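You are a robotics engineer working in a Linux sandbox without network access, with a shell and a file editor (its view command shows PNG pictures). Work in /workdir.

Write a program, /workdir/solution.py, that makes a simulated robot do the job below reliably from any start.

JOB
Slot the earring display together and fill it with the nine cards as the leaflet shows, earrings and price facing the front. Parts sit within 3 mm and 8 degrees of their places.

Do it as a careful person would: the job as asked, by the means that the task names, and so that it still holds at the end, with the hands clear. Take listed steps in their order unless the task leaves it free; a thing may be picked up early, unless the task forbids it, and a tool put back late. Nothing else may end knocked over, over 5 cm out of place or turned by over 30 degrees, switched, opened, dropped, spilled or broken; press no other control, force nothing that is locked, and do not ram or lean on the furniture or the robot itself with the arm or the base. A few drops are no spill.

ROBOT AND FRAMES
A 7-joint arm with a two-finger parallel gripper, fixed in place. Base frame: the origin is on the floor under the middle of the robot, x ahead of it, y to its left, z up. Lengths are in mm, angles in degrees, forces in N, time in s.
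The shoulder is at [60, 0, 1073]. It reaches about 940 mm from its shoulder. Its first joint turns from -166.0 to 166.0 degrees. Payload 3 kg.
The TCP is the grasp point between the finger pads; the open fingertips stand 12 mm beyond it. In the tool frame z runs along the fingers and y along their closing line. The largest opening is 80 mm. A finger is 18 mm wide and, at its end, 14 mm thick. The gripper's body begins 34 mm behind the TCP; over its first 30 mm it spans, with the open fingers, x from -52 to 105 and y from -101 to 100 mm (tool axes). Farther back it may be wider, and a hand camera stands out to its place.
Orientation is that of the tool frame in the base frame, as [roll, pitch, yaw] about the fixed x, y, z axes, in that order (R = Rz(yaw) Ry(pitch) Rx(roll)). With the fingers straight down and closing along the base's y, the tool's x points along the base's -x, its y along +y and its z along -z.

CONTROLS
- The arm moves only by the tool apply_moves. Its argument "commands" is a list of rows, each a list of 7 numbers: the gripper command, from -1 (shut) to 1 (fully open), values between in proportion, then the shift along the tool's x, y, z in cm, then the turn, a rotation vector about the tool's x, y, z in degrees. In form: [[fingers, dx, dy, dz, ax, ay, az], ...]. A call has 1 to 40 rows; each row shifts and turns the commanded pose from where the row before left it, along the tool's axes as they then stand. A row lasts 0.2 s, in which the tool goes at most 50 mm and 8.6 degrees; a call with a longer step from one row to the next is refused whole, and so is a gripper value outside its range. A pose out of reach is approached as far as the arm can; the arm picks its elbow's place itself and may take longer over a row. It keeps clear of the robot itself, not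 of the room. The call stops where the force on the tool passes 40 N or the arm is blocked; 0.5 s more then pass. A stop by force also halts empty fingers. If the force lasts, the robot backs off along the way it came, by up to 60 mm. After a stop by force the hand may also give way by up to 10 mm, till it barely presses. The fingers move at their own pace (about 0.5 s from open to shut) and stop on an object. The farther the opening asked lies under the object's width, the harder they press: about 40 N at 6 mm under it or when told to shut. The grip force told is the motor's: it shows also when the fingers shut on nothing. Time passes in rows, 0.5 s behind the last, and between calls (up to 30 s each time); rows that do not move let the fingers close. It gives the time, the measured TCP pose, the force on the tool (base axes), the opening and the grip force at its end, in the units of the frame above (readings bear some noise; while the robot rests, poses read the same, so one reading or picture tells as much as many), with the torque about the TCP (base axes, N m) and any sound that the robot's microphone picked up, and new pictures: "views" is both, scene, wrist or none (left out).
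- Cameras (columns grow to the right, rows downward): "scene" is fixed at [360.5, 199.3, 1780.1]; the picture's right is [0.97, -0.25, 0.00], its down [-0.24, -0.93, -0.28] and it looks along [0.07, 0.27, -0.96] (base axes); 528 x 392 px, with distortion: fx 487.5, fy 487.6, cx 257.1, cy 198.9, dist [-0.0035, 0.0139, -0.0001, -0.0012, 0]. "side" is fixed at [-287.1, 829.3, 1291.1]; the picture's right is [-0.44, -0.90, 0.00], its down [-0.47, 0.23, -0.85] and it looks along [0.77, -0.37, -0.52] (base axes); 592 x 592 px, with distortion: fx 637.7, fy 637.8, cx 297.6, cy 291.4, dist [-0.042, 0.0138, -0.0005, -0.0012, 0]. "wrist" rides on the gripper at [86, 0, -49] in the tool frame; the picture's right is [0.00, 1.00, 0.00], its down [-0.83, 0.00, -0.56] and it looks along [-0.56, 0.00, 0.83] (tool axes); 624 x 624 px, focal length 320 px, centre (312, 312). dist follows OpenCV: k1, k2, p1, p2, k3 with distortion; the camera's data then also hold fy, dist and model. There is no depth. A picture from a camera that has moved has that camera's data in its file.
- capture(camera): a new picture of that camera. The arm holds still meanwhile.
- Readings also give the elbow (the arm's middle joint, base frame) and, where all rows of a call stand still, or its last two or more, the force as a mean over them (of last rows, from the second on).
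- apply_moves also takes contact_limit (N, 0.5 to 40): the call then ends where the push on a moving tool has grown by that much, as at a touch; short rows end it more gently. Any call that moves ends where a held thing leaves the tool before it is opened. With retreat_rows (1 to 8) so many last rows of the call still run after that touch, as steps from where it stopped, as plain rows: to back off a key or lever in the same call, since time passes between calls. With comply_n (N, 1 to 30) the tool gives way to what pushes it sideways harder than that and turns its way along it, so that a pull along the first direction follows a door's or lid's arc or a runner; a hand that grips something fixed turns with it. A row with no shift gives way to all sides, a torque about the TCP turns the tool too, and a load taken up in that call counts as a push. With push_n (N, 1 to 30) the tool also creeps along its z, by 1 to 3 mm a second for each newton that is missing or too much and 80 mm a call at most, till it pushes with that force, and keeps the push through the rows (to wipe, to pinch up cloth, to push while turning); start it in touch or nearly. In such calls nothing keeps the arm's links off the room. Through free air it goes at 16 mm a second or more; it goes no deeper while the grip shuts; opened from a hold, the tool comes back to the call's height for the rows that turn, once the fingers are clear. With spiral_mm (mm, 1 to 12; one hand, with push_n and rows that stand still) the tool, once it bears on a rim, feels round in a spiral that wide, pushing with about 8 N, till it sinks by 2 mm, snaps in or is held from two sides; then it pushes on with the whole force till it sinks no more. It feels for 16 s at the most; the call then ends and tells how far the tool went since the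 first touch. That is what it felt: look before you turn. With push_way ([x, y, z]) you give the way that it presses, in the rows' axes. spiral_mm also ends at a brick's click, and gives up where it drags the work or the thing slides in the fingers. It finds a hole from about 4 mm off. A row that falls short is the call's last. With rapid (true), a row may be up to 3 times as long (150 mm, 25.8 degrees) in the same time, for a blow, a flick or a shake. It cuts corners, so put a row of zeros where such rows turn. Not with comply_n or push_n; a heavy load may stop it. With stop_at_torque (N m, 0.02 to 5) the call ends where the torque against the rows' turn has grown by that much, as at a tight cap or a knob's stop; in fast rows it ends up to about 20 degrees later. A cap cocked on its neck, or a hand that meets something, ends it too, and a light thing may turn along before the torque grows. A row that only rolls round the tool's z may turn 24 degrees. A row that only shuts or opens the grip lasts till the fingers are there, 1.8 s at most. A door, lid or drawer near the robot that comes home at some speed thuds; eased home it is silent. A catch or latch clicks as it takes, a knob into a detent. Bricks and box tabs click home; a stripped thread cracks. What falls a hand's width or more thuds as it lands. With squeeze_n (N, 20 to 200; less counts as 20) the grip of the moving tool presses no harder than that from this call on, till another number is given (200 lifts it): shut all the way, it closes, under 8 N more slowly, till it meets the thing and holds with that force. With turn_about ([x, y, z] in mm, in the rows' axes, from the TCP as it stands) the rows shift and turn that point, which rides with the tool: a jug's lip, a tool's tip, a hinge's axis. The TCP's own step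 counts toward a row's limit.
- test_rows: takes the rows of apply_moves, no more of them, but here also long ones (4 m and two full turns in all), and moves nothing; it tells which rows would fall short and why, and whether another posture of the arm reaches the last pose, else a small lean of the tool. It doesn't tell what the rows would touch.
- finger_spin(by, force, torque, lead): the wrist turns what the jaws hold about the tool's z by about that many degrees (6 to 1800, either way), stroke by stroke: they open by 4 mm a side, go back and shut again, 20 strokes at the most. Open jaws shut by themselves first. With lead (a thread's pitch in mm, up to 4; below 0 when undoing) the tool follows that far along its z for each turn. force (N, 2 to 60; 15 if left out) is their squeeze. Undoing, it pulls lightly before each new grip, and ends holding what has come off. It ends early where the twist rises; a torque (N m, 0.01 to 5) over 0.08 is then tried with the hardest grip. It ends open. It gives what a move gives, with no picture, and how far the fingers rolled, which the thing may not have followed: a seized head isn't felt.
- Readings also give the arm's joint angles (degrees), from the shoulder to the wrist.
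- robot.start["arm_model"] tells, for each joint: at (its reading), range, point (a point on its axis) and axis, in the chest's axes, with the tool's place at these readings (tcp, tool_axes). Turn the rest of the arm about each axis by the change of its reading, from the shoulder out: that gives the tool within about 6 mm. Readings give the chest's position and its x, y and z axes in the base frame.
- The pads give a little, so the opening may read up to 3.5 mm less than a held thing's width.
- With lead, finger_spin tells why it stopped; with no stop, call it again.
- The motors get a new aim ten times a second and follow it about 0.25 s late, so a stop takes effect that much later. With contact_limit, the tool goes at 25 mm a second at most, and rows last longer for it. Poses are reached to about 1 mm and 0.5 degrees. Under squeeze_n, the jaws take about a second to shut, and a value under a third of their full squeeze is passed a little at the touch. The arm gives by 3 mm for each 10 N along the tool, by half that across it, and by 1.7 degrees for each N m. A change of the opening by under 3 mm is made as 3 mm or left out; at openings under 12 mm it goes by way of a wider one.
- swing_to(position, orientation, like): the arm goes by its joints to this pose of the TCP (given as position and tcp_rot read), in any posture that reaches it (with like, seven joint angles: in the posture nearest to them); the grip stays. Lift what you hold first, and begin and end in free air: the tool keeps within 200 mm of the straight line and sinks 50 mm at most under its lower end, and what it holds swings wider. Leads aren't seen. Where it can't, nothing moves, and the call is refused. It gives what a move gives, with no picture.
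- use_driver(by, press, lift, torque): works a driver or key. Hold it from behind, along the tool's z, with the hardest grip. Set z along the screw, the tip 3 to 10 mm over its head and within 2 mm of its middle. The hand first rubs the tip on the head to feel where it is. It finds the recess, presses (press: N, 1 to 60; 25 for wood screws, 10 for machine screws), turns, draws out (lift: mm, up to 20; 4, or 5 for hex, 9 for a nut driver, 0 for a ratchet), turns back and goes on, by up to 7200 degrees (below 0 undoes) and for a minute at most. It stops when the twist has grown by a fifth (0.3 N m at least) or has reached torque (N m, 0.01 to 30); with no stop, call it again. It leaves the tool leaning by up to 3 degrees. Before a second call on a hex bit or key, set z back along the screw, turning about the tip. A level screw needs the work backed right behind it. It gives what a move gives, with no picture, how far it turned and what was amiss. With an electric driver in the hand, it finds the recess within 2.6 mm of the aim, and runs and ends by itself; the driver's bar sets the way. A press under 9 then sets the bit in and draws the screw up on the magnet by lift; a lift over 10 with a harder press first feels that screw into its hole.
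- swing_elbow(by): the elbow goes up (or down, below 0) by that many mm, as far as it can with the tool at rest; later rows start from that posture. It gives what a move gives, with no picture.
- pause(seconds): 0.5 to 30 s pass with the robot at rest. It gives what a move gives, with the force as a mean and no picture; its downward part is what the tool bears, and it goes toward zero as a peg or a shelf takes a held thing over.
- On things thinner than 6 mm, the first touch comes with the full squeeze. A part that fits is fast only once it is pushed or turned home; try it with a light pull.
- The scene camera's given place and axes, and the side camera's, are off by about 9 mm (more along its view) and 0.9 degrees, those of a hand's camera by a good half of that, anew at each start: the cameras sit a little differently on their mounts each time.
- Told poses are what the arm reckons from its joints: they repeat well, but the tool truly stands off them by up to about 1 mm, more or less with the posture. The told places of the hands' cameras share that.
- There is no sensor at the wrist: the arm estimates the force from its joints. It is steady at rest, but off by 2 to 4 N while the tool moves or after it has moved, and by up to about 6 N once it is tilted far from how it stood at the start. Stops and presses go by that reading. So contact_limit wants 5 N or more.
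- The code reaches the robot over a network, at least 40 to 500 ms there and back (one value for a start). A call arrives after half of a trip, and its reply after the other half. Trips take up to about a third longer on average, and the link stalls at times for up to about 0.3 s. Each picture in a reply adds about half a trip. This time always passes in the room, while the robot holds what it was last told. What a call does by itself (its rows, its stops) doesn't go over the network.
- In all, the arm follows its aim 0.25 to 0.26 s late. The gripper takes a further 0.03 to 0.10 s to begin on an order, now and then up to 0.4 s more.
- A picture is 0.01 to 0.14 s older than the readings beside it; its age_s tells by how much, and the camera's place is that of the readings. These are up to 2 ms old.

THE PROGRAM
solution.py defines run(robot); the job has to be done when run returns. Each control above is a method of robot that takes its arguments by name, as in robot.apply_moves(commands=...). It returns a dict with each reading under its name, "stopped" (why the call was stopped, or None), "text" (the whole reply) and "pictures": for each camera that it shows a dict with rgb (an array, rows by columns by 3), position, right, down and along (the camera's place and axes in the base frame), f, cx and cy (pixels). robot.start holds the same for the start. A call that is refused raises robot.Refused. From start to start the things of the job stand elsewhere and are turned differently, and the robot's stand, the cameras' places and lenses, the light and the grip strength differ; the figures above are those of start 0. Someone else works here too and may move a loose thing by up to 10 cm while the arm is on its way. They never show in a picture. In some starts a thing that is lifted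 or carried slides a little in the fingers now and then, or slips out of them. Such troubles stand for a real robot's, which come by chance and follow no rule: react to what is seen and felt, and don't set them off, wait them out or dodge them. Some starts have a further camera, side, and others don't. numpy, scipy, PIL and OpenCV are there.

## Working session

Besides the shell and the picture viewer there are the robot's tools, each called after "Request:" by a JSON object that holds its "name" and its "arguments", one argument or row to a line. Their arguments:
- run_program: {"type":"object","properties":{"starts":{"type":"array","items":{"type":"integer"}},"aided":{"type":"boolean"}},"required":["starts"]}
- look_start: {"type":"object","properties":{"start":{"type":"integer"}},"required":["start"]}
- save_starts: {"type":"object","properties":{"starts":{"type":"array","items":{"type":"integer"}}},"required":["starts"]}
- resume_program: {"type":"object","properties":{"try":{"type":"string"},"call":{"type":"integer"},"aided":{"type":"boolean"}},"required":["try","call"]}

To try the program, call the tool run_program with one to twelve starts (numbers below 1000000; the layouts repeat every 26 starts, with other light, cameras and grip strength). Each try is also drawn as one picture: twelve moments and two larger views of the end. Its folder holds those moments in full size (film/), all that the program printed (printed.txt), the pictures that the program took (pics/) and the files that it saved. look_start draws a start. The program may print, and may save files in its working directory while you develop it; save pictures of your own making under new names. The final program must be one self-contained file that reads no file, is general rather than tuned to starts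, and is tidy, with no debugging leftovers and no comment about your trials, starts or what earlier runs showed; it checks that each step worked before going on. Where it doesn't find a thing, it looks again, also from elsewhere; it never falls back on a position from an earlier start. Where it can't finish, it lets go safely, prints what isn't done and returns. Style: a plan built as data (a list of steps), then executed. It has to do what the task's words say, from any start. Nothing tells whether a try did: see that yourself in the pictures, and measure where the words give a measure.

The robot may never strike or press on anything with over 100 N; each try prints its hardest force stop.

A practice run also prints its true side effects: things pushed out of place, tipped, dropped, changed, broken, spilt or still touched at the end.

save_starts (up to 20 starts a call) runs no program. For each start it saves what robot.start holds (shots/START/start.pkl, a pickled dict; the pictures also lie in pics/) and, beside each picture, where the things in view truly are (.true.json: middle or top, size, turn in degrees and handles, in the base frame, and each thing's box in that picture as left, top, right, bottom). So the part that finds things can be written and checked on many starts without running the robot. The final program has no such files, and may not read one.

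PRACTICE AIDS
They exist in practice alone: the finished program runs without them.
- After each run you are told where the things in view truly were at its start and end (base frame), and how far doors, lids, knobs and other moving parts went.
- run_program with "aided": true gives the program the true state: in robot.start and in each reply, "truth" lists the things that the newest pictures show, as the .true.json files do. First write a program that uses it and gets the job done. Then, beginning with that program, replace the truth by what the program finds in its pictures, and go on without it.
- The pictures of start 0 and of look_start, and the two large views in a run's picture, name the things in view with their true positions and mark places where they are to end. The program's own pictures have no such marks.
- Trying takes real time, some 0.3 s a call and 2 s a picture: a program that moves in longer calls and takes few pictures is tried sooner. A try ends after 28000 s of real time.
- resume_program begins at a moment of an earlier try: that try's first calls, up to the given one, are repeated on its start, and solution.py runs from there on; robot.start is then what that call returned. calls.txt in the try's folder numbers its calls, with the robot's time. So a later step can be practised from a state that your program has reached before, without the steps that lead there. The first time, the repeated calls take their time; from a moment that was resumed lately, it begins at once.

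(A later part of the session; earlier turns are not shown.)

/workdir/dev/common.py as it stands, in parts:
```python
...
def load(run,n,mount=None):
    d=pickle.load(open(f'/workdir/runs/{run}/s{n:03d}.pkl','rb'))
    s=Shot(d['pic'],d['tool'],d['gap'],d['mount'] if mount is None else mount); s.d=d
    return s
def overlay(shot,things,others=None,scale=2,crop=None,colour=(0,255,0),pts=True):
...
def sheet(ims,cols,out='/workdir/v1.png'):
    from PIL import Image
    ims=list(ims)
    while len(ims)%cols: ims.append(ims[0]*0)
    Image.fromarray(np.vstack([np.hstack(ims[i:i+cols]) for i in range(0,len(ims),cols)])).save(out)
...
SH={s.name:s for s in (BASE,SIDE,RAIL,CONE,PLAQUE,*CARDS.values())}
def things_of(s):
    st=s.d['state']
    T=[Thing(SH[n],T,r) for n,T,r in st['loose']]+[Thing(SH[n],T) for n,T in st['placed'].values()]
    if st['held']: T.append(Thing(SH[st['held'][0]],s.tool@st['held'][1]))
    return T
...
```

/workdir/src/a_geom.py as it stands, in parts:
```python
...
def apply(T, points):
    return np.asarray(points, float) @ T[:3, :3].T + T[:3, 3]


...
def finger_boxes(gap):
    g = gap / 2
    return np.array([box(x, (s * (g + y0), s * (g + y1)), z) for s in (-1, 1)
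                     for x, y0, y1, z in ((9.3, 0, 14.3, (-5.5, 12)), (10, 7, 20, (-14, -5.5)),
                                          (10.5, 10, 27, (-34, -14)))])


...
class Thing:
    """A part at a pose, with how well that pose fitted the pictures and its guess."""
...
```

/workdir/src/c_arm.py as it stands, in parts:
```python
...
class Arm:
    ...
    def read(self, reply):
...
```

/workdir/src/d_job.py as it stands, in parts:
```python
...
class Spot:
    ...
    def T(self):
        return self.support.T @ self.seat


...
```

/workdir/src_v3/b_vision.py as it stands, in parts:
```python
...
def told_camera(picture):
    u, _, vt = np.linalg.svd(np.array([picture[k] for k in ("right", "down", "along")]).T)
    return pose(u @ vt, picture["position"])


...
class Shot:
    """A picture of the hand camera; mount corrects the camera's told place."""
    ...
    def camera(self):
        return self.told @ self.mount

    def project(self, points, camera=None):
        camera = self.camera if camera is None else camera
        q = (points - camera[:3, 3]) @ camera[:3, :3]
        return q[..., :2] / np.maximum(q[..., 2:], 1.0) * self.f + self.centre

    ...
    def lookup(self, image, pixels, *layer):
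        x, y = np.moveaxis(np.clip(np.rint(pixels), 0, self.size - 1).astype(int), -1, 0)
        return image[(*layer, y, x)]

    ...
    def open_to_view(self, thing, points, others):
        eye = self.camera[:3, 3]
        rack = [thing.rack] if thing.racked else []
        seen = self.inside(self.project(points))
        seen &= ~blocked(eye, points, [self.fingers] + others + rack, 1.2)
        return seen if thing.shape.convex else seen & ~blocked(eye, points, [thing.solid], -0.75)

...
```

Request:
{"name": "run_program", "arguments": {
  "starts": [29,36,48,34,31,32,33,35],
  "aided": true
}}

```text
start 29: the program ran to its end; ended at 1030 s after 566 calls; force stops 0; side effects: none; picture: runs/019_start29/film.png
truly, at the start (base frame, mm): stepped side middle [324.0, 755.0, 805.0], turned -135.0 degrees; stepped side middle [356.0, 787.0, 805.0], turned -135.0 degrees; slotted rail middle [227.0, 654.0, 769.0], turned -44.0 degrees; pink display card middle [618.0, 378.0, 795.0], turned -45.0 degrees; teal display card middle [671.0, 325.0, 795.0], turned -45.0 degrees; black display card middle [725.0, 271.0, 795.0], turned -45.0 degrees; slotted rail middle [259.0, 686.0, 769.0], turned -46.0 degrees; teal display card middle [707.0, 360.0, 795.0], turned -45.0 degrees; black display card middle [760.0, 307.0, 795.0], turned -45.0 degrees; pink display card middle [653.0, 414.0, 795.0], turned -45.0 degrees; slotted rail middle [290.0, 718.0, 769.0], turned -45.0 degrees; black display card middle [795.0, 342.0, 795.0], turned -45.0 degrees; pink display card middle [688.0, 449.0, 795.0], turned -45.0 degrees; teal display card middle [742.0, 396.0, 795.0], turned -45.0 degrees; price plaque middle [638.0, 292.0, 776.0],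 turned -45.0 degrees; ring cone middle [575.0, 366.0, 784.0], turned -96.0 degrees
truly, at the end (base frame, mm): stepped side middle [431.0, 601.0, 809.0], turned -45.0 degrees; stepped side middle [557.0, 472.0, 809.0], turned -46.0 degrees; slotted rail middle [464.0, 507.0, 794.0], turned -45.0 degrees; pink display card middle [411.0, 554.0, 830.0], turned -45.0 degrees; teal display card middle [460.0, 504.0, 830.0], turned -45.0 degrees; black display card middle [510.0, 453.0, 830.0], turned -45.0 degrees; slotted rail middle [493.0, 535.0, 824.0], turned -46.0 degrees; teal display card middle [440.0, 582.0, 860.0], turned -46.0 degrees; black display card middle [490.0, 532.0, 860.0], turned -46.0 degrees; pink display card middle [538.0, 482.0, 860.0], turned -46.0 degrees; slotted rail middle [521.0, 563.0, 854.0], turned -46.0 degrees; black display card middle [469.0, 610.0, 890.0], turned -46.0 degrees; pink display card middle [518.0, 560.0, 890.0], turned -46.0 degrees; teal display card middle [567.0, 510.0, 890.0], turned -46.0 degrees; price plaque middle [435.0, 478.0, 780.0], turned -45.0 degrees; ring cone middle [508.0, 407.0, 798.0], turned -80.0 degrees
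All is in place.

start 36: the program ran to its end; ended at 1144 s after 485 calls; force stops 0; side effects: none; picture: runs/019_start36/film.png
truly, at the start (base frame, mm): stepped side middle [288.0, 578.0, 805.0], turned -135.0 degrees; stepped side middle [320.0, 610.0, 805.0], turned -135.0 degrees; slotted rail middle [192.0, 477.0, 769.0], turned -44.0 degrees; pink display card middle [582.0, 202.0, 795.0], turned -45.0 degrees; teal display card middle [636.0, 148.0, 795.0], turned -45.0 degrees; black display card middle [689.0, 95.0, 795.0], turned -45.0 degrees; slotted rail middle [223.0, 509.0, 769.0], turned -46.0 degrees; teal display card middle [671.0, 183.0, 795.0], turned -45.0 degrees; black display card middle [725.0, 130.0, 795.0], turned -45.0 degrees; pink display card middle [618.0, 237.0, 795.0], turned -45.0 degrees; slotted rail middle [255.0, 541.0, 769.0], turned -45.0 degrees; black display card middle [760.0, 165.0, 795.0], turned -45.0 degrees; pink display card middle [653.0, 272.0, 795.0], turned -45.0 degrees; teal display card middle [707.0, 219.0, 795.0], turned -45.0 degrees; price plaque middle [603.0, 115.0, 776.0], turned -45.0 degrees; ring cone middle [817.0, 88.0, 763.0], turned -129.0 degrees
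truly, at the end (base frame, mm): stepped side middle [395.0, 424.0, 809.0], turned -45.0 degrees; stepped side middle [523.0, 297.0, 809.0], turned -45.0 degrees; slotted rail middle [430.0, 331.0, 794.0], turned -45.0 degrees; pink display card middle [582.0, 201.0, 795.0], turned -45.0 degrees; teal display card middle [635.0, 147.0, 795.0], turned -45.0 degrees; black display card middle [689.0, 94.0, 795.0], turned -45.0 degrees; slotted rail middle [458.0, 359.0, 824.0], turned -45.0 degrees; teal display card middle [671.0, 183.0, 795.0], turned -45.0 degrees; black display card middle [724.0, 129.0, 795.0], turned -45.0 degrees; pink display card middle [617.0, 236.0, 795.0], turned -45.0 degrees; slotted rail middle [486.0, 388.0, 854.0], turned -45.0 degrees; black display card middle [759.0, 165.0, 795.0], turned -45.0 degrees; pink display card middle [652.0, 272.0, 795.0], turned -45.0 degrees; teal display card middle [706.0, 218.0, 795.0], turned -45.0 degrees; price plaque middle [401.0, 301.0, 780.0], turned -45.0 degrees; ring cone middle [474.0, 230.0, 798.0], turned 63.0 degrees
pink card of the front row: the pink card is not where it was
pink card of the front row: no pink card can be found
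pink card of the front row: the arm did not get there (out of reach)
pink card of the front row: no pink card can be found
Stopped: the pink card of the front row could not be fitted
Not done: pink card of the front row, teal card of the front row, black card of the front row, pink card of the middle row, teal card of the middle row, black card of the middle row, pink card of the top row, teal card of the top row, black card of the top row

start 48: the program ran to its end; ended at 605 s after 222 calls; force stops 0; side effects: none; picture: runs/019_start48/film.png
truly, at the start (base frame, mm): stepped side middle [763.0, 305.0, 805.0], turned 180.0 degrees; stepped side middle [808.0, 305.0, 805.0], turned 180.0 degrees; slotted rail middle [623.0, 302.0, 769.0], turned -89.0 degrees; pink display card middle [704.0, -169.0, 795.0], turned -90.0 degrees; teal display card middle [704.0, -245.0, 795.0], turned -90.0 degrees; black display card middle [704.0, -321.0, 795.0], turned -90.0 degrees; slotted rail middle [668.0, 302.0, 769.0], turned -91.0 degrees; teal display card middle [754.0, -245.0, 795.0], turned -90.0 degrees; black display card middle [754.0, -321.0, 795.0], turned -90.0 degrees; pink display card middle [754.0, -169.0, 795.0], turned -90.0 degrees; slotted rail middle [713.0, 302.0, 769.0], turned -90.0 degrees; black display card middle [804.0, -321.0, 795.0], turned -90.0 degrees; pink display card middle [804.0, -169.0, 795.0], turned -90.0 degrees; teal display card middle [804.0, -245.0, 795.0], turned -90.0 degrees; price plaque middle [658.0, -245.0, 776.0], turned -90.0 degrees; ring cone middle [824.0, -385.0, 775.0], turned -131.0 degrees
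truly, at the end (base frame, mm): stepped side middle [728.0, 120.0, 809.0], turned -90.0 degrees; stepped side middle [770.0, 157.0, 819.0], turned -144.0 degrees; slotted rail middle [623.0, 302.0, 769.0], turned -89.0 degrees; pink display card middle [704.0, -169.0, 795.0], turned -90.0 degrees; teal display card middle [704.0, -245.0, 795.0], turned -90.0 degrees; black display card middle [704.0, -321.0, 795.0], turned -90.0 degrees; slotted rail middle [668.0, 302.0, 769.0], turned -91.0 degrees; teal display card middle [754.0, -245.0, 795.0], turned -90.0 degrees; black display card middle [754.0, -321.0, 795.0], turned -90.0 degrees; pink display card middle [754.0, -169.0, 795.0], turned -90.0 degrees; slotted rail middle [713.0, 302.0, 769.0], turned -90.0 degrees; black display card middle [804.0, -321.0, 795.0], turned -90.0 degrees; pink display card middle [804.0, -169.0, 795.0], turned -90.0 degrees; teal display card middle [804.0, -245.0, 795.0], turned -90.0 degrees; price plaque middle [658.0, -245.0, 776.0], turned -90.0 degrees; ring cone middle [824.0, -385.0, 775.0], turned -131.0 degrees
right side: the side slipped out of the fingers
right side: no side can be found
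right side: no side can be found
Stopped: the right side could not be fitted
Not done: right side, front rail, middle rail, top rail, left cone, right cone, plaque, pink card of the front row, teal card of the front row, black card of the front row, pink card of the middle row, teal card of the middle row, black card of the middle row, pink card of the top row, teal card of the top row, black card of the top row

start 34: the program ran to its end; ended at 913 s after 524 calls; force stops 0; side effects: none; picture: runs/019_start34/film.png
truly, at the start (base frame, mm): stepped side middle [324.0, 685.0, 805.0], turned -135.0 degrees; stepped side middle [356.0, 716.0, 805.0], turned -135.0 degrees; slotted rail middle [164.0, 627.0, 769.0], turned -40.0 degrees; pink display card middle [618.0, 308.0, 795.0], turned -45.0 degrees; teal display card middle [671.0, 254.0, 795.0], turned -45.0 degrees; black display card middle [725.0, 201.0, 795.0], turned -45.0 degrees; slotted rail middle [259.0, 615.0, 769.0], turned -46.0 degrees; teal display card middle [707.0, 290.0, 795.0], turned -45.0 degrees; black display card middle [760.0, 236.0, 795.0], turned -45.0 degrees; pink display card middle [653.0, 343.0, 795.0], turned -45.0 degrees; slotted rail middle [290.0, 647.0, 769.0], turned -45.0 degrees; black display card middle [795.0, 271.0, 795.0], turned -45.0 degrees; pink display card middle [688.0, 378.0, 795.0], turned -45.0 degrees; teal display card middle [742.0, 325.0, 795.0], turned -45.0 degrees; price plaque middle [638.0, 221.0, 776.0], turned -45.0 degrees; ring cone middle [527.0, 257.0, 784.0], turned 22.0 degrees
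truly, at the end (base frame, mm): stepped side middle [431.0, 529.0, 809.0], turned -45.0 degrees; stepped side middle [558.0, 402.0, 809.0], turned -45.0 degrees; slotted rail middle [465.0, 436.0, 794.0], turned -45.0 degrees; pink display card middle [412.0, 483.0, 830.0], turned -45.0 degrees; teal display card middle [461.0, 433.0, 830.0], turned -45.0 degrees; black display card middle [512.0, 383.0, 830.0], turned -45.0 degrees; slotted rail middle [493.0, 464.0, 824.0], turned -45.0 degrees; teal display card middle [441.0, 510.0, 860.0], turned -45.0 degrees; black display card middle [490.0, 461.0, 860.0], turned -45.0 degrees; pink display card middle [540.0, 411.0, 860.0], turned -45.0 degrees; slotted rail middle [521.0, 492.0, 854.0], turned -45.0 degrees; black display card middle [469.0, 539.0, 890.0], turned -45.0 degrees; pink display card middle [518.0, 489.0, 890.0], turned -45.0 degrees; teal display card middle [568.0, 439.0, 890.0], turned -45.0 degrees; price plaque middle [435.0, 406.0, 780.0], turned -45.0 degrees; ring cone middle [508.0, 336.0, 798.0], turned 49.0 degrees
All is in place.

start 31: the program ran to its end; ended at 1168 s after 515 calls; force stops 0; side effects: none; picture: runs/019_start31/film.png
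truly, at the start (base frame, mm): stepped side middle [395.0, 614.0, 805.0], turned -135.0 degrees; stepped side middle [426.0, 646.0, 805.0], turned -135.0 degrees; slotted rail middle [298.0, 513.0, 769.0], turned -44.0 degrees; pink display card middle [689.0, 237.0, 795.0], turned -45.0 degrees; teal display card middle [742.0, 183.0, 795.0], turned -45.0 degrees; black display card middle [795.0, 130.0, 795.0], turned -45.0 degrees; slotted rail middle [330.0, 544.0, 769.0], turned -46.0 degrees; teal display card middle [777.0, 219.0, 795.0], turned -45.0 degrees; black display card middle [831.0, 165.0, 795.0], turned -45.0 degrees; pink display card middle [724.0, 272.0, 795.0], turned -45.0 degrees; slotted rail middle [361.0, 576.0, 769.0], turned -45.0 degrees; black display card middle [866.0, 201.0, 795.0], turned -45.0 degrees; pink display card middle [759.0, 308.0, 795.0], turned -45.0 degrees; teal display card middle [813.0, 254.0, 795.0], turned -45.0 degrees; price plaque middle [709.0, 151.0, 776.0], turned -45.0 degrees; ring cone middle [550.0, 212.0, 784.0], turned 28.0 degrees
truly, at the end (base frame, mm): stepped side middle [502.0, 459.0, 809.0], turned -45.0 degrees; stepped side middle [629.0, 331.0, 809.0], turned -45.0 degrees; slotted rail middle [536.0, 365.0, 794.0], turned -45.0 degrees; pink display card middle [483.0, 412.0, 830.0], turned -45.0 degrees; teal display card middle [533.0, 362.0, 830.0], turned -45.0 degrees; black display card middle [583.0, 312.0, 830.0], turned -45.0 degrees; slotted rail middle [592.0, 422.0, 854.0], turned -45.0 degrees; teal display card middle [512.0, 440.0, 860.0], turned -45.0 degrees; black display card middle [562.0, 390.0, 860.0], turned -45.0 degrees; pink display card middle [611.0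, 341.0, 860.0], turned -45.0 degrees; slotted rail middle [565.0, 394.0, 824.0], turned -45.0 degrees; black display card middle [539.0, 469.0, 890.0], turned -45.0 degrees; pink display card middle [589.0, 420.0, 890.0], turned -45.0 degrees; teal display card middle [639.0, 369.0, 890.0], turned -45.0 degrees; price plaque middle [506.0, 336.0, 780.0], turned -45.0 degrees; ring cone middle [435.0, 410.0, 798.0], turned 60.0 degrees
top rail: the rail is not where it was
All is in place.

start 32: the program ran to its end; ended at 866 s after 505 calls; force stops 0; side effects: none; picture: runs/019_start32/film.png
truly, at the start (base frame, mm): stepped side middle [394.0, 685.0, 805.0], turned -135.0 degrees; stepped side middle [426.0, 716.0, 805.0], turned -135.0 degrees; slotted rail middle [298.0, 583.0, 769.0], turned -44.0 degrees; pink display card middle [688.0, 308.0, 795.0], turned -45.0 degrees; teal display card middle [742.0, 254.0, 795.0], turned -45.0 degrees; black display card middle [795.0, 201.0, 795.0], turned -45.0 degrees; slotted rail middle [329.0, 615.0, 769.0], turned -46.0 degrees; teal display card middle [777.0, 290.0, 795.0], turned -45.0 degrees; black display card middle [831.0, 236.0, 795.0], turned -45.0 degrees; pink display card middle [724.0, 343.0, 795.0], turned -45.0 degrees; slotted rail middle [361.0, 647.0, 769.0], turned -45.0 degrees; black display card middle [866.0, 271.0, 795.0], turned -45.0 degrees; pink display card middle [759.0, 378.0, 795.0], turned -45.0 degrees; teal display card middle [813.0, 325.0, 795.0], turned -45.0 degrees; price plaque middle [709.0, 221.0, 776.0], turned -45.0 degrees; ring cone middle [575.0, 268.0, 784.0], turned -144.0 degrees
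truly, at the end (base frame, mm): stepped side middle [501.0, 529.0, 809.0], turned -45.0 degrees; stepped side middle [628.0, 402.0, 809.0], turned -45.0 degrees; slotted rail middle [535.0, 436.0, 794.0], turned -45.0 degrees; pink display card middle [483.0, 482.0, 830.0], turned -45.0 degrees; teal display card middle [533.0, 432.0, 830.0], turned -45.0 degrees; black display card middle [582.0, 383.0, 830.0], turned -45.0 degrees; slotted rail middle [564.0, 464.0, 824.0], turned -45.0 degrees; teal display card middle [511.0, 511.0, 860.0], turned -45.0 degrees; black display card middle [561.0, 461.0, 860.0], turned -45.0 degrees; pink display card middle [610.0, 412.0, 860.0], turned -45.0 degrees; slotted rail middle [591.0, 493.0, 854.0], turned -45.0 degrees; black display card middle [538.0, 540.0, 890.0], turned -45.0 degrees; pink display card middle [589.0, 489.0, 890.0], turned -45.0 degrees; teal display card middle [637.0, 440.0, 890.0], turned -45.0 degrees; price plaque middle [506.0, 407.0, 780.0], turned -45.0 degrees; ring cone middle [435.0, 480.0, 798.0], turned -110.0 degrees
All is in place.

start 33: the program ran to its end; ended at 848 s after 495 calls; force stops 0; side effects: none; picture: runs/019_start33/film.png
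truly, at the start (base frame, mm): stepped side middle [253.0, 755.0, 805.0], turned -135.0 degrees; stepped side middle [285.0, 787.0, 805.0], turned -135.0 degrees; slotted rail middle [156.0, 654.0, 769.0], turned -44.0 degrees; pink display card middle [547.0, 378.0, 795.0], turned -45.0 degrees; teal display card middle [601.0, 325.0, 795.0], turned -45.0 degrees; black display card middle [654.0, 271.0, 795.0], turned -45.0 degrees; slotted rail middle [188.0, 686.0, 769.0], turned -46.0 degrees; teal display card middle [636.0, 360.0, 795.0], turned -45.0 degrees; black display card middle [689.0, 307.0, 795.0], turned -45.0 degrees; pink display card middle [582.0, 414.0, 795.0], turned -45.0 degrees; slotted rail middle [220.0, 718.0, 769.0], turned -45.0 degrees; black display card middle [725.0, 342.0, 795.0], turned -45.0 degrees; pink display card middle [618.0, 449.0, 795.0], turned -45.0 degrees; teal display card middle [671.0, 395.0, 795.0], turned -45.0 degrees; price plaque middle [568.0, 292.0, 776.0], turned -45.0 degrees; ring cone middle [463.0, 327.0, 784.0], turned -86.0 degrees
truly, at the end (base frame, mm): stepped side middle [359.0, 598.0, 809.0], turned -45.0 degrees; stepped side middle [486.0, 470.0, 809.0], turned -45.0 degrees; slotted rail middle [393.0, 505.0, 794.0], turned -45.0 degrees; pink display card middle [340.0, 551.0, 830.0], turned -45.0 degrees; teal display card middle [389.0, 502.0, 830.0], turned -45.0 degrees; black display card middle [439.0, 452.0, 830.0], turned -45.0 degrees; slotted rail middle [421.0, 533.0, 824.0], turned -45.0 degrees; teal display card middle [368.0, 580.0, 860.0], turned -45.0 degrees; black display card middle [418.0, 530.0, 860.0], turned -45.0 degrees; pink display card middle [468.0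, 480.0, 860.0], turned -45.0 degrees; slotted rail middle [449.0, 561.0, 854.0], turned -45.0 degrees; black display card middle [397.0, 607.0, 890.0], turned -45.0 degrees; pink display card middle [447.0, 558.0, 890.0], turned -45.0 degrees; teal display card middle [496.0, 508.0, 890.0], turned -45.0 degrees; price plaque middle [363.0, 475.0, 780.0], turned -45.0 degrees; ring cone middle [436.0, 405.0, 798.0], turned -69.0 degrees
All is in place.

start 35: the program ran to its end; ended at 1414 s after 468 calls; force stops 0; side effects: none; picture: runs/019_start35/film.png
truly, at the start (base frame, mm): stepped side middle [289.0, 720.0, 805.0], turned -135.0 degrees; stepped side middle [320.0, 752.0, 805.0], turned -135.0 degrees; slotted rail middle [116.0, 673.0, 769.0], turned 125.0 degrees; pink display card middle [582.0, 343.0, 795.0], turned -45.0 degrees; teal display card middle [636.0, 289.0, 795.0], turned -45.0 degrees; black display card middle [689.0, 236.0, 795.0], turned -45.0 degrees; slotted rail middle [223.0, 651.0, 769.0], turned -46.0 degrees; teal display card middle [671.0, 325.0, 795.0], turned -45.0 degrees; black display card middle [725.0, 271.0, 795.0], turned -45.0 degrees; pink display card middle [618.0, 378.0, 795.0], turned -45.0 degrees; slotted rail middle [255.0, 682.0, 769.0], turned -45.0 degrees; black display card middle [760.0, 307.0, 795.0], turned -45.0 degrees; pink display card middle [653.0, 414.0, 795.0], turned -45.0 degrees; teal display card middle [707.0, 360.0, 795.0], turned -45.0 degrees; price plaque middle [603.0, 257.0, 776.0], turned -45.0 degrees; ring cone middle [553.0, 205.0, 784.0], turned 4.0 degrees
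truly, at the end (base frame, mm): stepped side middle [396.0, 565.0, 809.0], turned -45.0 degrees; stepped side middle [523.0, 438.0, 809.0], turned -45.0 degrees; slotted rail middle [430.0, 472.0, 794.0], turned 135.0 degrees; pink display card middle [582.0, 342.0, 795.0], turned -45.0 degrees; teal display card middle [635.0, 289.0, 795.0], turned -45.0 degrees; black display card middle [689.0, 235.0, 795.0], turned -45.0 degrees; slotted rail middle [458.0, 501.0, 824.0], turned -45.0 degrees; teal display card middle [671.0, 324.0, 795.0], turned -45.0 degrees; black display card middle [724.0, 271.0, 795.0], turned -45.0 degrees; pink display card middle [617.0, 378.0, 795.0], turned -45.0 degrees; slotted rail middle [487.0, 529.0, 854.0], turned -45.0 degrees; black display card middle [759.0, 306.0, 795.0], turned -45.0 degrees; pink display card middle [653.0, 413.0, 795.0], turned -45.0 degrees; teal display card middle [706.0, 359.0, 795.0], turned -45.0 degrees; price plaque middle [603.0, 257.0, 776.0], turned -45.0 degrees; ring cone middle [375.0, 471.0, 782.0], turned -140.0 degrees
middle rail: the fingers missed the rail
left cone: the cone slipped out of the fingers
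right cone: no cone can be taken
right cone: no cone can be taken
right cone: no cone can be taken
right cone: no cone can be taken
right cone: no cone can be taken
right cone: no cone can be taken
right cone: no cone can be taken
Stopped: the right cone could not be fitted
Not done: right cone, plaque, pink card of the front row, teal card of the front row, black card of the front row, pink card of the middle row, teal card of the middle row, black card of the middle row, pink card of the top row, teal card of the top row, black card of the top row
```

```bash
cd /workdir; ./lg.sh '019_*' | cut -c1-260; ./lg.sh 019_start36 "pink card of the front" | cut -c1-900; ./lg.sh 019_start48 "right side" | cut -c1-700;  ./lg.sh 019_start35 "left cone" | cut -c1-1200; ./lg.sh 019_start35 "middle rail" | cut -c1-600
```

```text
## 019_start29
right side [s15 c43]  | in 5 home 2 look 3 stopover
middle rail [s33 c145] hand z-3.3 q0.64/0.82 | in 1 home 1 look 2
black top [s125 c516]  | in 4 home 2 look 2
ins 15111111111111114 homes 12111111111111112 All is in place.
## 019_start31
middle rail [s29 c103]  | in 1 home 3 look 4
top rail [s38 c140]  | in 1 home 1 look 5 the rail is not where it was
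black top [s129 c477] review black card of the t 0.4 q0.00 ; check 2.40 5.15 0.94 | in 1 home 1 look 3
ins 11111111111111111 homes 11131111111111111 All is in place.
## 019_start32
teal front [s71 c269] hand z-15.2 q0.75/0.82 | in 1 home 1 look 2
black front [s78 c299] hand z-4.9 q0.88/0.93 | in 1 home 1 look 2
black top [s121 c466] review black card of the t 0.3 q0.00 | in 1 home 1 look 3
ins 11111111111111111 homes 11111111111111111 All is in place.
## 019_start33
teal front [s71 c255] hand z-9.0 q0.81/0.93 | in 1 home 1 look 2
teal middle [s92 c344] hand z-8.6 q0.69/0.77 | in 1 home 1 look 2
black middle [s99 c375] hand z-6.6 q0.83/0.91 | in 1 home 1 look 2
black top [s120 c463] review black card of the t 0.4 q0.00 | in 1 home 1 look 3
ins 11111111111111111 homes 11111111111111111 All is in place.
## 019_start34
teal top [s113 c460] hand z-4.4 q0.85/0.90 | in 1 home 1 look 2
ins 11111111111113111 homes 11111111111111111 All is in place.
## 019_start35
middle rail [s31 c109]  | in 1 home 1 look 3 the fingers missed the rail
left cone [s50 c181] check 11.19 7.03 0.07 | in 1 home 1 look 6 the cone slipped out of the fingers
right cone [s67 c235] check 12.19 6.95 0.06 ; check 2.12 0.19 0.00 ; check 12.45 5.01 0.06 ; check 12.57 5.52 0.05 ; check 1.22 1.54 0.00 | in 0 home 0 look 18 no cone can be taken no cone can be taken no cone can be taken no cone can be taken search
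ins 1111110 homes 1111110 Not done: right cone, plaque, pink card of the front row, te
## 019_start36
right cone [s51 c185]  | in 1 home 1 look 4 stopover stopover search
pink front [s77 c283] check 1.58 1.56 0.00 ; check 0.66 0.11 0.00 ; check 2.26 2.18 0.01 | in 0 home 0 look 12 the pink card is not where it was no pink card can be found the arm did not get there (out of reach) no pink card can be found search
ins 111111110 homes 111111110 Not done: pink card of the front row, teal card of the front
## 019_start48
right side [s16 c50] check 2.65 0.54 0.06 ; check 0.97 0.65 0.04 | in 0 home 0 look 7 the side slipped out of the fingers no side can be found no side can be found search
ins 10 homes 10 Not done: right side, front rail, middle rail, top rail, lef
## 019_start36
[s77 c283] == pink card of the front row grasp (0.0 -0.0 67.5) 2.93 [s79 c287] look (199.3 -6.9 0.3) (2.3 -0.0 -0.4) 0.26 [s80 c289] look (199.3 -6.9 0.5) (2.4 -0.0 -0.3) 0.21 [s81 c291] look (199.3 -6.6 -2.9) (2.3 0.1 -0.3) 0.31 [s81 c291] MISHAP the pink card is not where it was track (-0.8 -0.3 -0.1) (0.0 -0.0 -0.0) 1.00 [s86 c302] look (-69.2 -25.9 36.3) (-1.3 0.0 0.1) 0.01 [s87 c304] look (-69.0 -27.9 33.6) (-2.2 -0.6 -0.7) 0.00 [s88 c306] look (-69.0 -26.7 33.6) (-1.3 -0.7 -0.6) 0.00 check 1.58 1.56 0.00 search (199.9 -7.3) 4 (-0.0 0.0 36.0) 0.00 search (450.0 -50.0) 4 (-0.0 0.0 36.0) 0.00 search (450.0 60.0) 4 (-0.0 0.0 36.0) 0.00 search (270.0 -30.0) 4 (-0.0 0.0 36.0) 0.00 search (-270.0 -30.0) 4 (-0.0 0.0 36.0) 0.00 search (0.0 -60.0) 4 (-0.0 0.0 36.0) 0.00 search (-450.0 -20.0) 4 (-0.0 0.0 36.0) 0.00 [s116 c368] MISHAP no pink card can be found track (0.3 -0.1 0.1) (0.0 -0.0 0.
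## 019_start48
[s16 c50] == right side grasp (30.5 -0.0 74.0) 4.99 [s18 c54] look (-275.4 93.9 -0.5) (-0.4 -0.0 0.0) 0.88 grip 5.90 (-0.4 -0.4 -0.2) [s19 c62] in hand (-0.1 0.4 0.1) (0.4 0.0 -0.1) 0.76 0.78 0.20    reply: stopped in row 11: the held thing left the tool; the commanded pose is now the measured one ["t: 143.9\nposition: [782.2, 96.8, 951.4]\ntcp_ [s19 c63] MISHAP the side slipped out of the fingers track (0.6 -0.3 0.0) (0.1 -0.0 0.1) 0.97 [s26 c78] look (89.5 15.3 2.3) (-0.3 -0.1 -0.1) 0.07 [s27 c80] look (89.3 15.2 1.3) (0.0 -0.3 -0.2) 0.06 [s28 c82] look (89.2 17.3 2.3) (0.4 0.2 0.3) 0.06 check 2.65 0.54 0.06 search (-68.0 68.4) 4 (-138.0 92.2 46.6) 0.31 search (450.0 -50.0) 4 (523.4 -51.1 
## 019_start35
[s50 c181] == left cone grasp (0.0 -0.0 18.0) 0.01 [s52 c185] look (275.3 -130.0 0.2) (0.1 0.2 1.3) 0.94 grip 24.10 (0.3 -0.6 -0.0) [s53 c191] in hand (0.4 -1.0 -0.3) (-1.1 -0.1 -0.1) 0.78 0.79 -0.65    reply: stopped in row 19: the held thing left the tool; the commanded pose is now the measured one [] gap 0.00 F (-2.1 0.5 1.0) [s53 c192] MISHAP the cone slipped out of the fingers track (-0.4 -0.6 0.0) (0.1 0.0 -0.0) 1.00 [s58 c203] look (-101.8 -66.0 14.3) (-1.0 -0.1 -0.0) 0.01 [s59 c205] look (-101.4 -66.6 13.7) (-0.1 0.4 0.0) 0.00 [s60 c207] look (-103.5 -56.8 7.9) (-7.0 0.6 0.1) 0.07 check 11.19 7.03 0.07 grasp (-0.0 -0.0 18.0) 0.37 [s62 c211] look (366.8 -113.9 -0.1) (0.2 0.1 -1.0) 0.99 grip 23.80 (0.1 0.4 0.2) [s63 c217] in hand (-0.0 0.4 -0.0) (0.2 0.0 -0.0) 0.71 0.74 -0.22 [s64 c219] in hand (0.2 -0.5 -0.1) (0.3 -0.0 -0.0) 0.71 0.84 -0.71 track (-0.2 0.6 0.1) (-0.0 0.0 0.0) 0.90 in (0.0 0.0) (0.3 -0.1 2.5) home 0 0.30 (0.1 0.1 -0.5) track (-0.1 0.6 -0.4) (0.0 -0.0 0.0) 0.71 [s67 c235] look (-101.9 -66.6 13.8) (0.4 -0.2 0.0) 0.95 check 0.65 0.41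 0.95
## 019_start35
[s31 c109] == middle rail grasp (0.0 -0.0 16.0) 0.04 [s33 c113] look (-272.2 -45.0 -0.2) (-0.2 -0.0 -0.0) 0.98 grip 0.00 (0.5 0.6 -0.8) [s33 c121] MISHAP the fingers missed the rail track (0.3 -0.3 0.3) (0.1 0.0 -0.0) 1.00 grasp (0.0 -0.0 16.0) 0.04 [s38 c132] look (-279.5 -107.9 0.1) (0.1 -0.0 -0.0) 0.97 grip 21.60 (-0.3 0.2 -0.3) [s39 c138] in hand (-0.0 -0.6 0.4) (0.5 -0.1 0.1) 0.82 0.82 0.47 [s40 c140] in hand (0.0 0.2 -0.3) (-0.9 -0.2 0.0) 0.80 0.81 -0.39 track (0.0 0.1 -0.0) (0.0 -0.0 0.0) 0.98 in (0.0 0.0) (-0.3 -0.1 5.6) home 0 -0.28 (-0.2 -0.1 2.8) track (-0.2 0.2 -0.0) (0.0 -0.0 -0.0
```

```bash
cd /workdir && cat > dev/sl2.py <<'E'
exec(open('/workdir/dev/common.py').read())
KEY={'side':'side','rail':'rail','cone':'cone','plaque':'plaque'}
for run in sorted(glob.glob('/workdir/runs/'+sys.argv[1])):
    out=[]; first=None; n=0
    for f in sorted(glob.glob(f'{run}/s*.pkl')):
        d=pickle.load(open(f,'rb')); st=d['state']
        if not st['held'] or not d['truth']: first=None; continue
        sh=SH[st['held'][0]]
        if first is None: first=st['held'][1]; k=0; last=0; n+=1
        k+=1
        t=Thing(sh,d['tool']@first); key=KEY.get(sh.name,sh.name.split()[0])
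        c=[x for x in d['truth'] if key in x['name']]
        if not c: continue
        x=min(c,key=lambda x:norm(np.array(x['centre'])-t.middle)); e=(np.array(x['centre'])-t.middle)@t.T[:3,:3]
        if norm(e)<35 and abs(e[2]-last)>2.2: out.append('%s %s#%d (%.0f %.0f %.0f) t%d'%(f[-7:-4],sh.name[:6],k,*e,x['tilt'])); last=e[2]
    print(run[14:],n,' | '.join(out))
E
python3 dev/sl2.py '01[89]_*'; python3 - <<'E'
import pickle
for r,n,k in (('019_start48',21,'side'),('019_start35',70,'cone')):
    d=pickle.load(open(f'/workdir/runs/{r}/s{n:03d}.pkl','rb')); print([x for x in d['truth'] if k in x['name']])
E
python3 - <<'E'
exec(open('/workdir/dev/common.py').read())
sheet([overlay(load(r,n),[],scale=1) for r,n in (('019_start48',20),('019_start48',29),('019_start35',54),('019_start36',79))],2)
E
```

```text
018_start30 16 126 teal c#2 (-0 -2 -7) t0
018_start43 19 
019_start29 18 037 rail#2 (0 0 -4) t1
019_start31 17 035 rail#2 (-1 -0 -4) t0
019_start32 17 
019_start33 17 075 teal c#2 (-1 -2 -3) t0
019_start34 17 
019_start35 7 
019_start36 10 
019_start48 2 
[{'name': 'stepped side', 'centre': [728.0, 120.0, 809.0], 'size': [6.0, 120.0, 92.0], 'yaw': -90.0, 'tilt': 0, 'foot_top_z': [763.0, 855.0]}, {'name': 'stepped side', 'centre': [770.0, 157.0, 819.0], 'size': [6.0, 120.0, 92.0], 'yaw': -144.0, 'tilt': 4, 'foot_top_z': [773.0, 865.0]}]
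[{'name': 'ring cone', 'centre': [375.0, 471.0, 782.0], 'size': [25.0, 25.0, 50.0], 'yaw': -140.0, 'tilt': 103, 'foot_top_z': [759.0, 805.0]}]
```

View /workdir/v1.png

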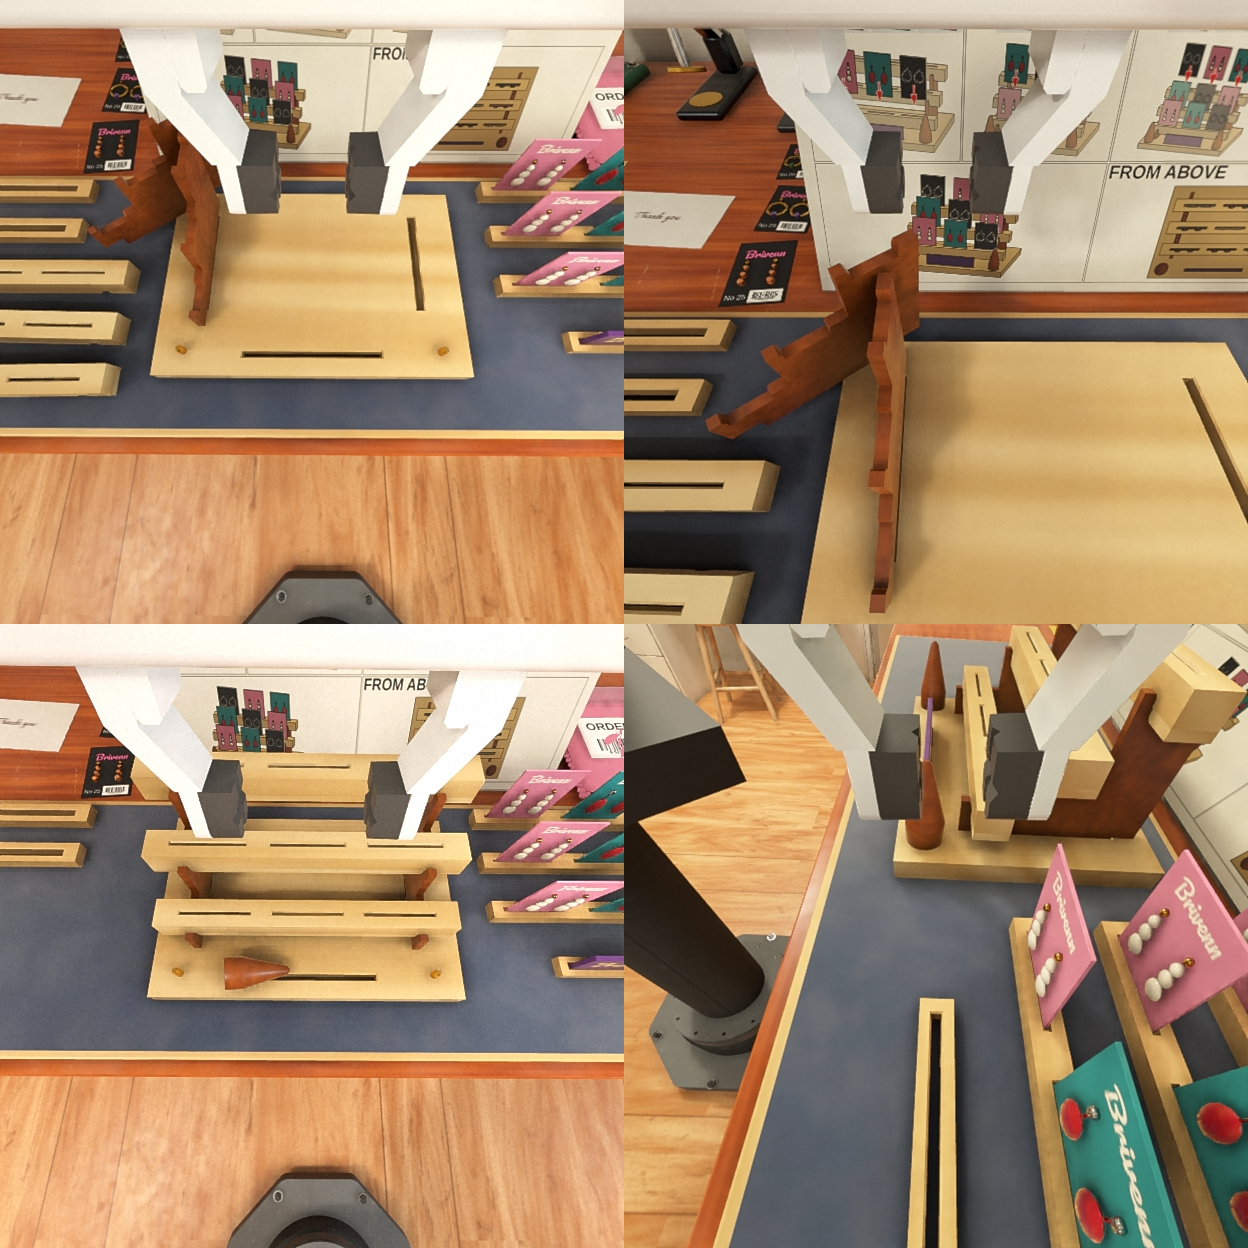

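```bash
cd /workdir && cat > dev/col.py <<'E'
exec(open('/workdir/dev/common.py').read())
from collections import defaultdict
for run in sorted(glob.glob('/workdir/runs/01[389]_*'))+['/workdir/runs/011_start1']:
    H=defaultdict(list); W=[]
    for f in sorted(glob.glob(run+'/s*.pkl'))[7:130:2]:
        d=pickle.load(open(f,'rb'))
        s=Shot.__new__(Shot); p=d['pic']; s.rgb,s.f=p['rgb'],320.; s.centre=np.array([311.5,311.5]); s.size=np.array([624,624]); s.told,s.mount=told_camera(p),d['mount']; s.fingers=(d['tool'],finger_boxes(d['gap'])); s.d=d
        try: T=things_of(s)
        except Exception: continue
        hsv=cv2.cvtColor(cv2.GaussianBlur(s.rgb.astype(np.float32)/255,(0,0),.8),cv2.COLOR_RGB2HSV)
        for t in T:
            if norm(t.middle-s.camera[:3,3])>260: continue
            P=apply(t.T,t.shape.spots[:,0]); sight=s.camera[:3,3]-P
            ok=(sight*(t.shape.spots[:,1]@t.T[:3,:3].T)).sum(1)>.3*norm(sight,axis=1)
            if not ok.any(): continue
            ok&=s.open_to_view(t,P,[o.solid for o in T if o is not t])
            for v in s.lookup(hsv,s.project(P[ok])):
                c=t.shape.colour; m=180 if c in('pink','purple') else -180 if c in ('brown','wood') else 0
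                H[c].append(((v[0]-m)%360+m,v[1]*100,v[2]*100))
    if H: print(run[14:].replace('start',''),*[k[:2]+' '+' '.join('%d:%d'%tuple(np.percentile(np.array(H[k])[:,i],(15,85))) for i in ((1,2) if k=='black' else (0,1)))+' |' for k in ('pink','teal','black','brown','wood') if k in H])
E
python3 dev/col.py
```

```text
013_10 pi 339:342 34:39 | te 181:183 54:65 | bl 2:24 14:19 | br 18:22 64:78 | wo 36:39 32:44 |
013_11 pi 340:364 29:53 | te 154:180 36:62 | bl 1:38 17:29 | br 19:23 70:78 | wo 35:39 37:51 |
013_17 pi 341:365 32:43 | te 155:179 41:65 | bl 3:38 15:33 | br 20:24 69:78 | wo 37:43 33:49 |
013_2 pi 332:355 27:40 | te 124:182 27:66 | bl 3:35 18:42 | br 21:24 67:75 | wo 42:49 28:44 |
013_22 pi 343:348 32:38 | te 170:177 42:59 | bl 13:38 16:23 | br 19:22 70:85 | wo 38:41 33:43 |
013_3 br 19:20 71:78 | wo 34:42 31:50 |
018_30 pi 349:371 36:55 | te 47:175 19:59 | bl 15:55 16:50 | br 18:21 74:82 | wo 32:35 44:56 |
018_43 pi 343:370 25:44 | te 106:179 22:62 | bl 8:49 18:51 | br 19:22 69:79 | wo 35:39 37:51 |
019_29 pi 347:361 37:53 | te 101:177 26:60 | bl 12:49 13:42 | br 19:22 71:81 | wo 33:36 41:54 |
019_31 pi 334:352 29:47 | te 161:183 44:64 | bl 4:36 15:27 | br 20:24 67:76 | wo 37:44 30:46 |
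019_32 pi 344:361 33:49 | te 131:178 36:64 | bl 8:41 12:28 | br 20:23 72:81 | wo 37:41 37:51 |
019_33 pi 343:364 33:49 | te 80:178 30:62 | bl 10:51 14:46 | br 19:22 72:80 | wo 36:42 34:50 |
019_34 pi 341:359 33:50 | te 131:180 32:65 | bl 6:45 11:28 | br 19:22 71:81 | wo 36:41 37:52 |
019_35 pi 347:353 37:42 | te 171:177 48:61 | bl 9:16 15:24 | br 19:33 61:80 | wo 35:38 41:53 |
019_36 pi 355:397 39:56 | te 85:170 31:61 | bl 19:46 15:27 | br 20:23 74:83 | wo 37:42 40:54 |
019_48 pi 348:353 38:43 | te 173:176 53:63 | bl 12:21 13:17 | br 19:23 59:83 | wo 36:39 40:51 |
011_1 pi 334:365 25:47 | te 172:182 48:63 | bl 4:49 20:56 | br 19:23 67:76 | wo 36:42 30:46 |
```

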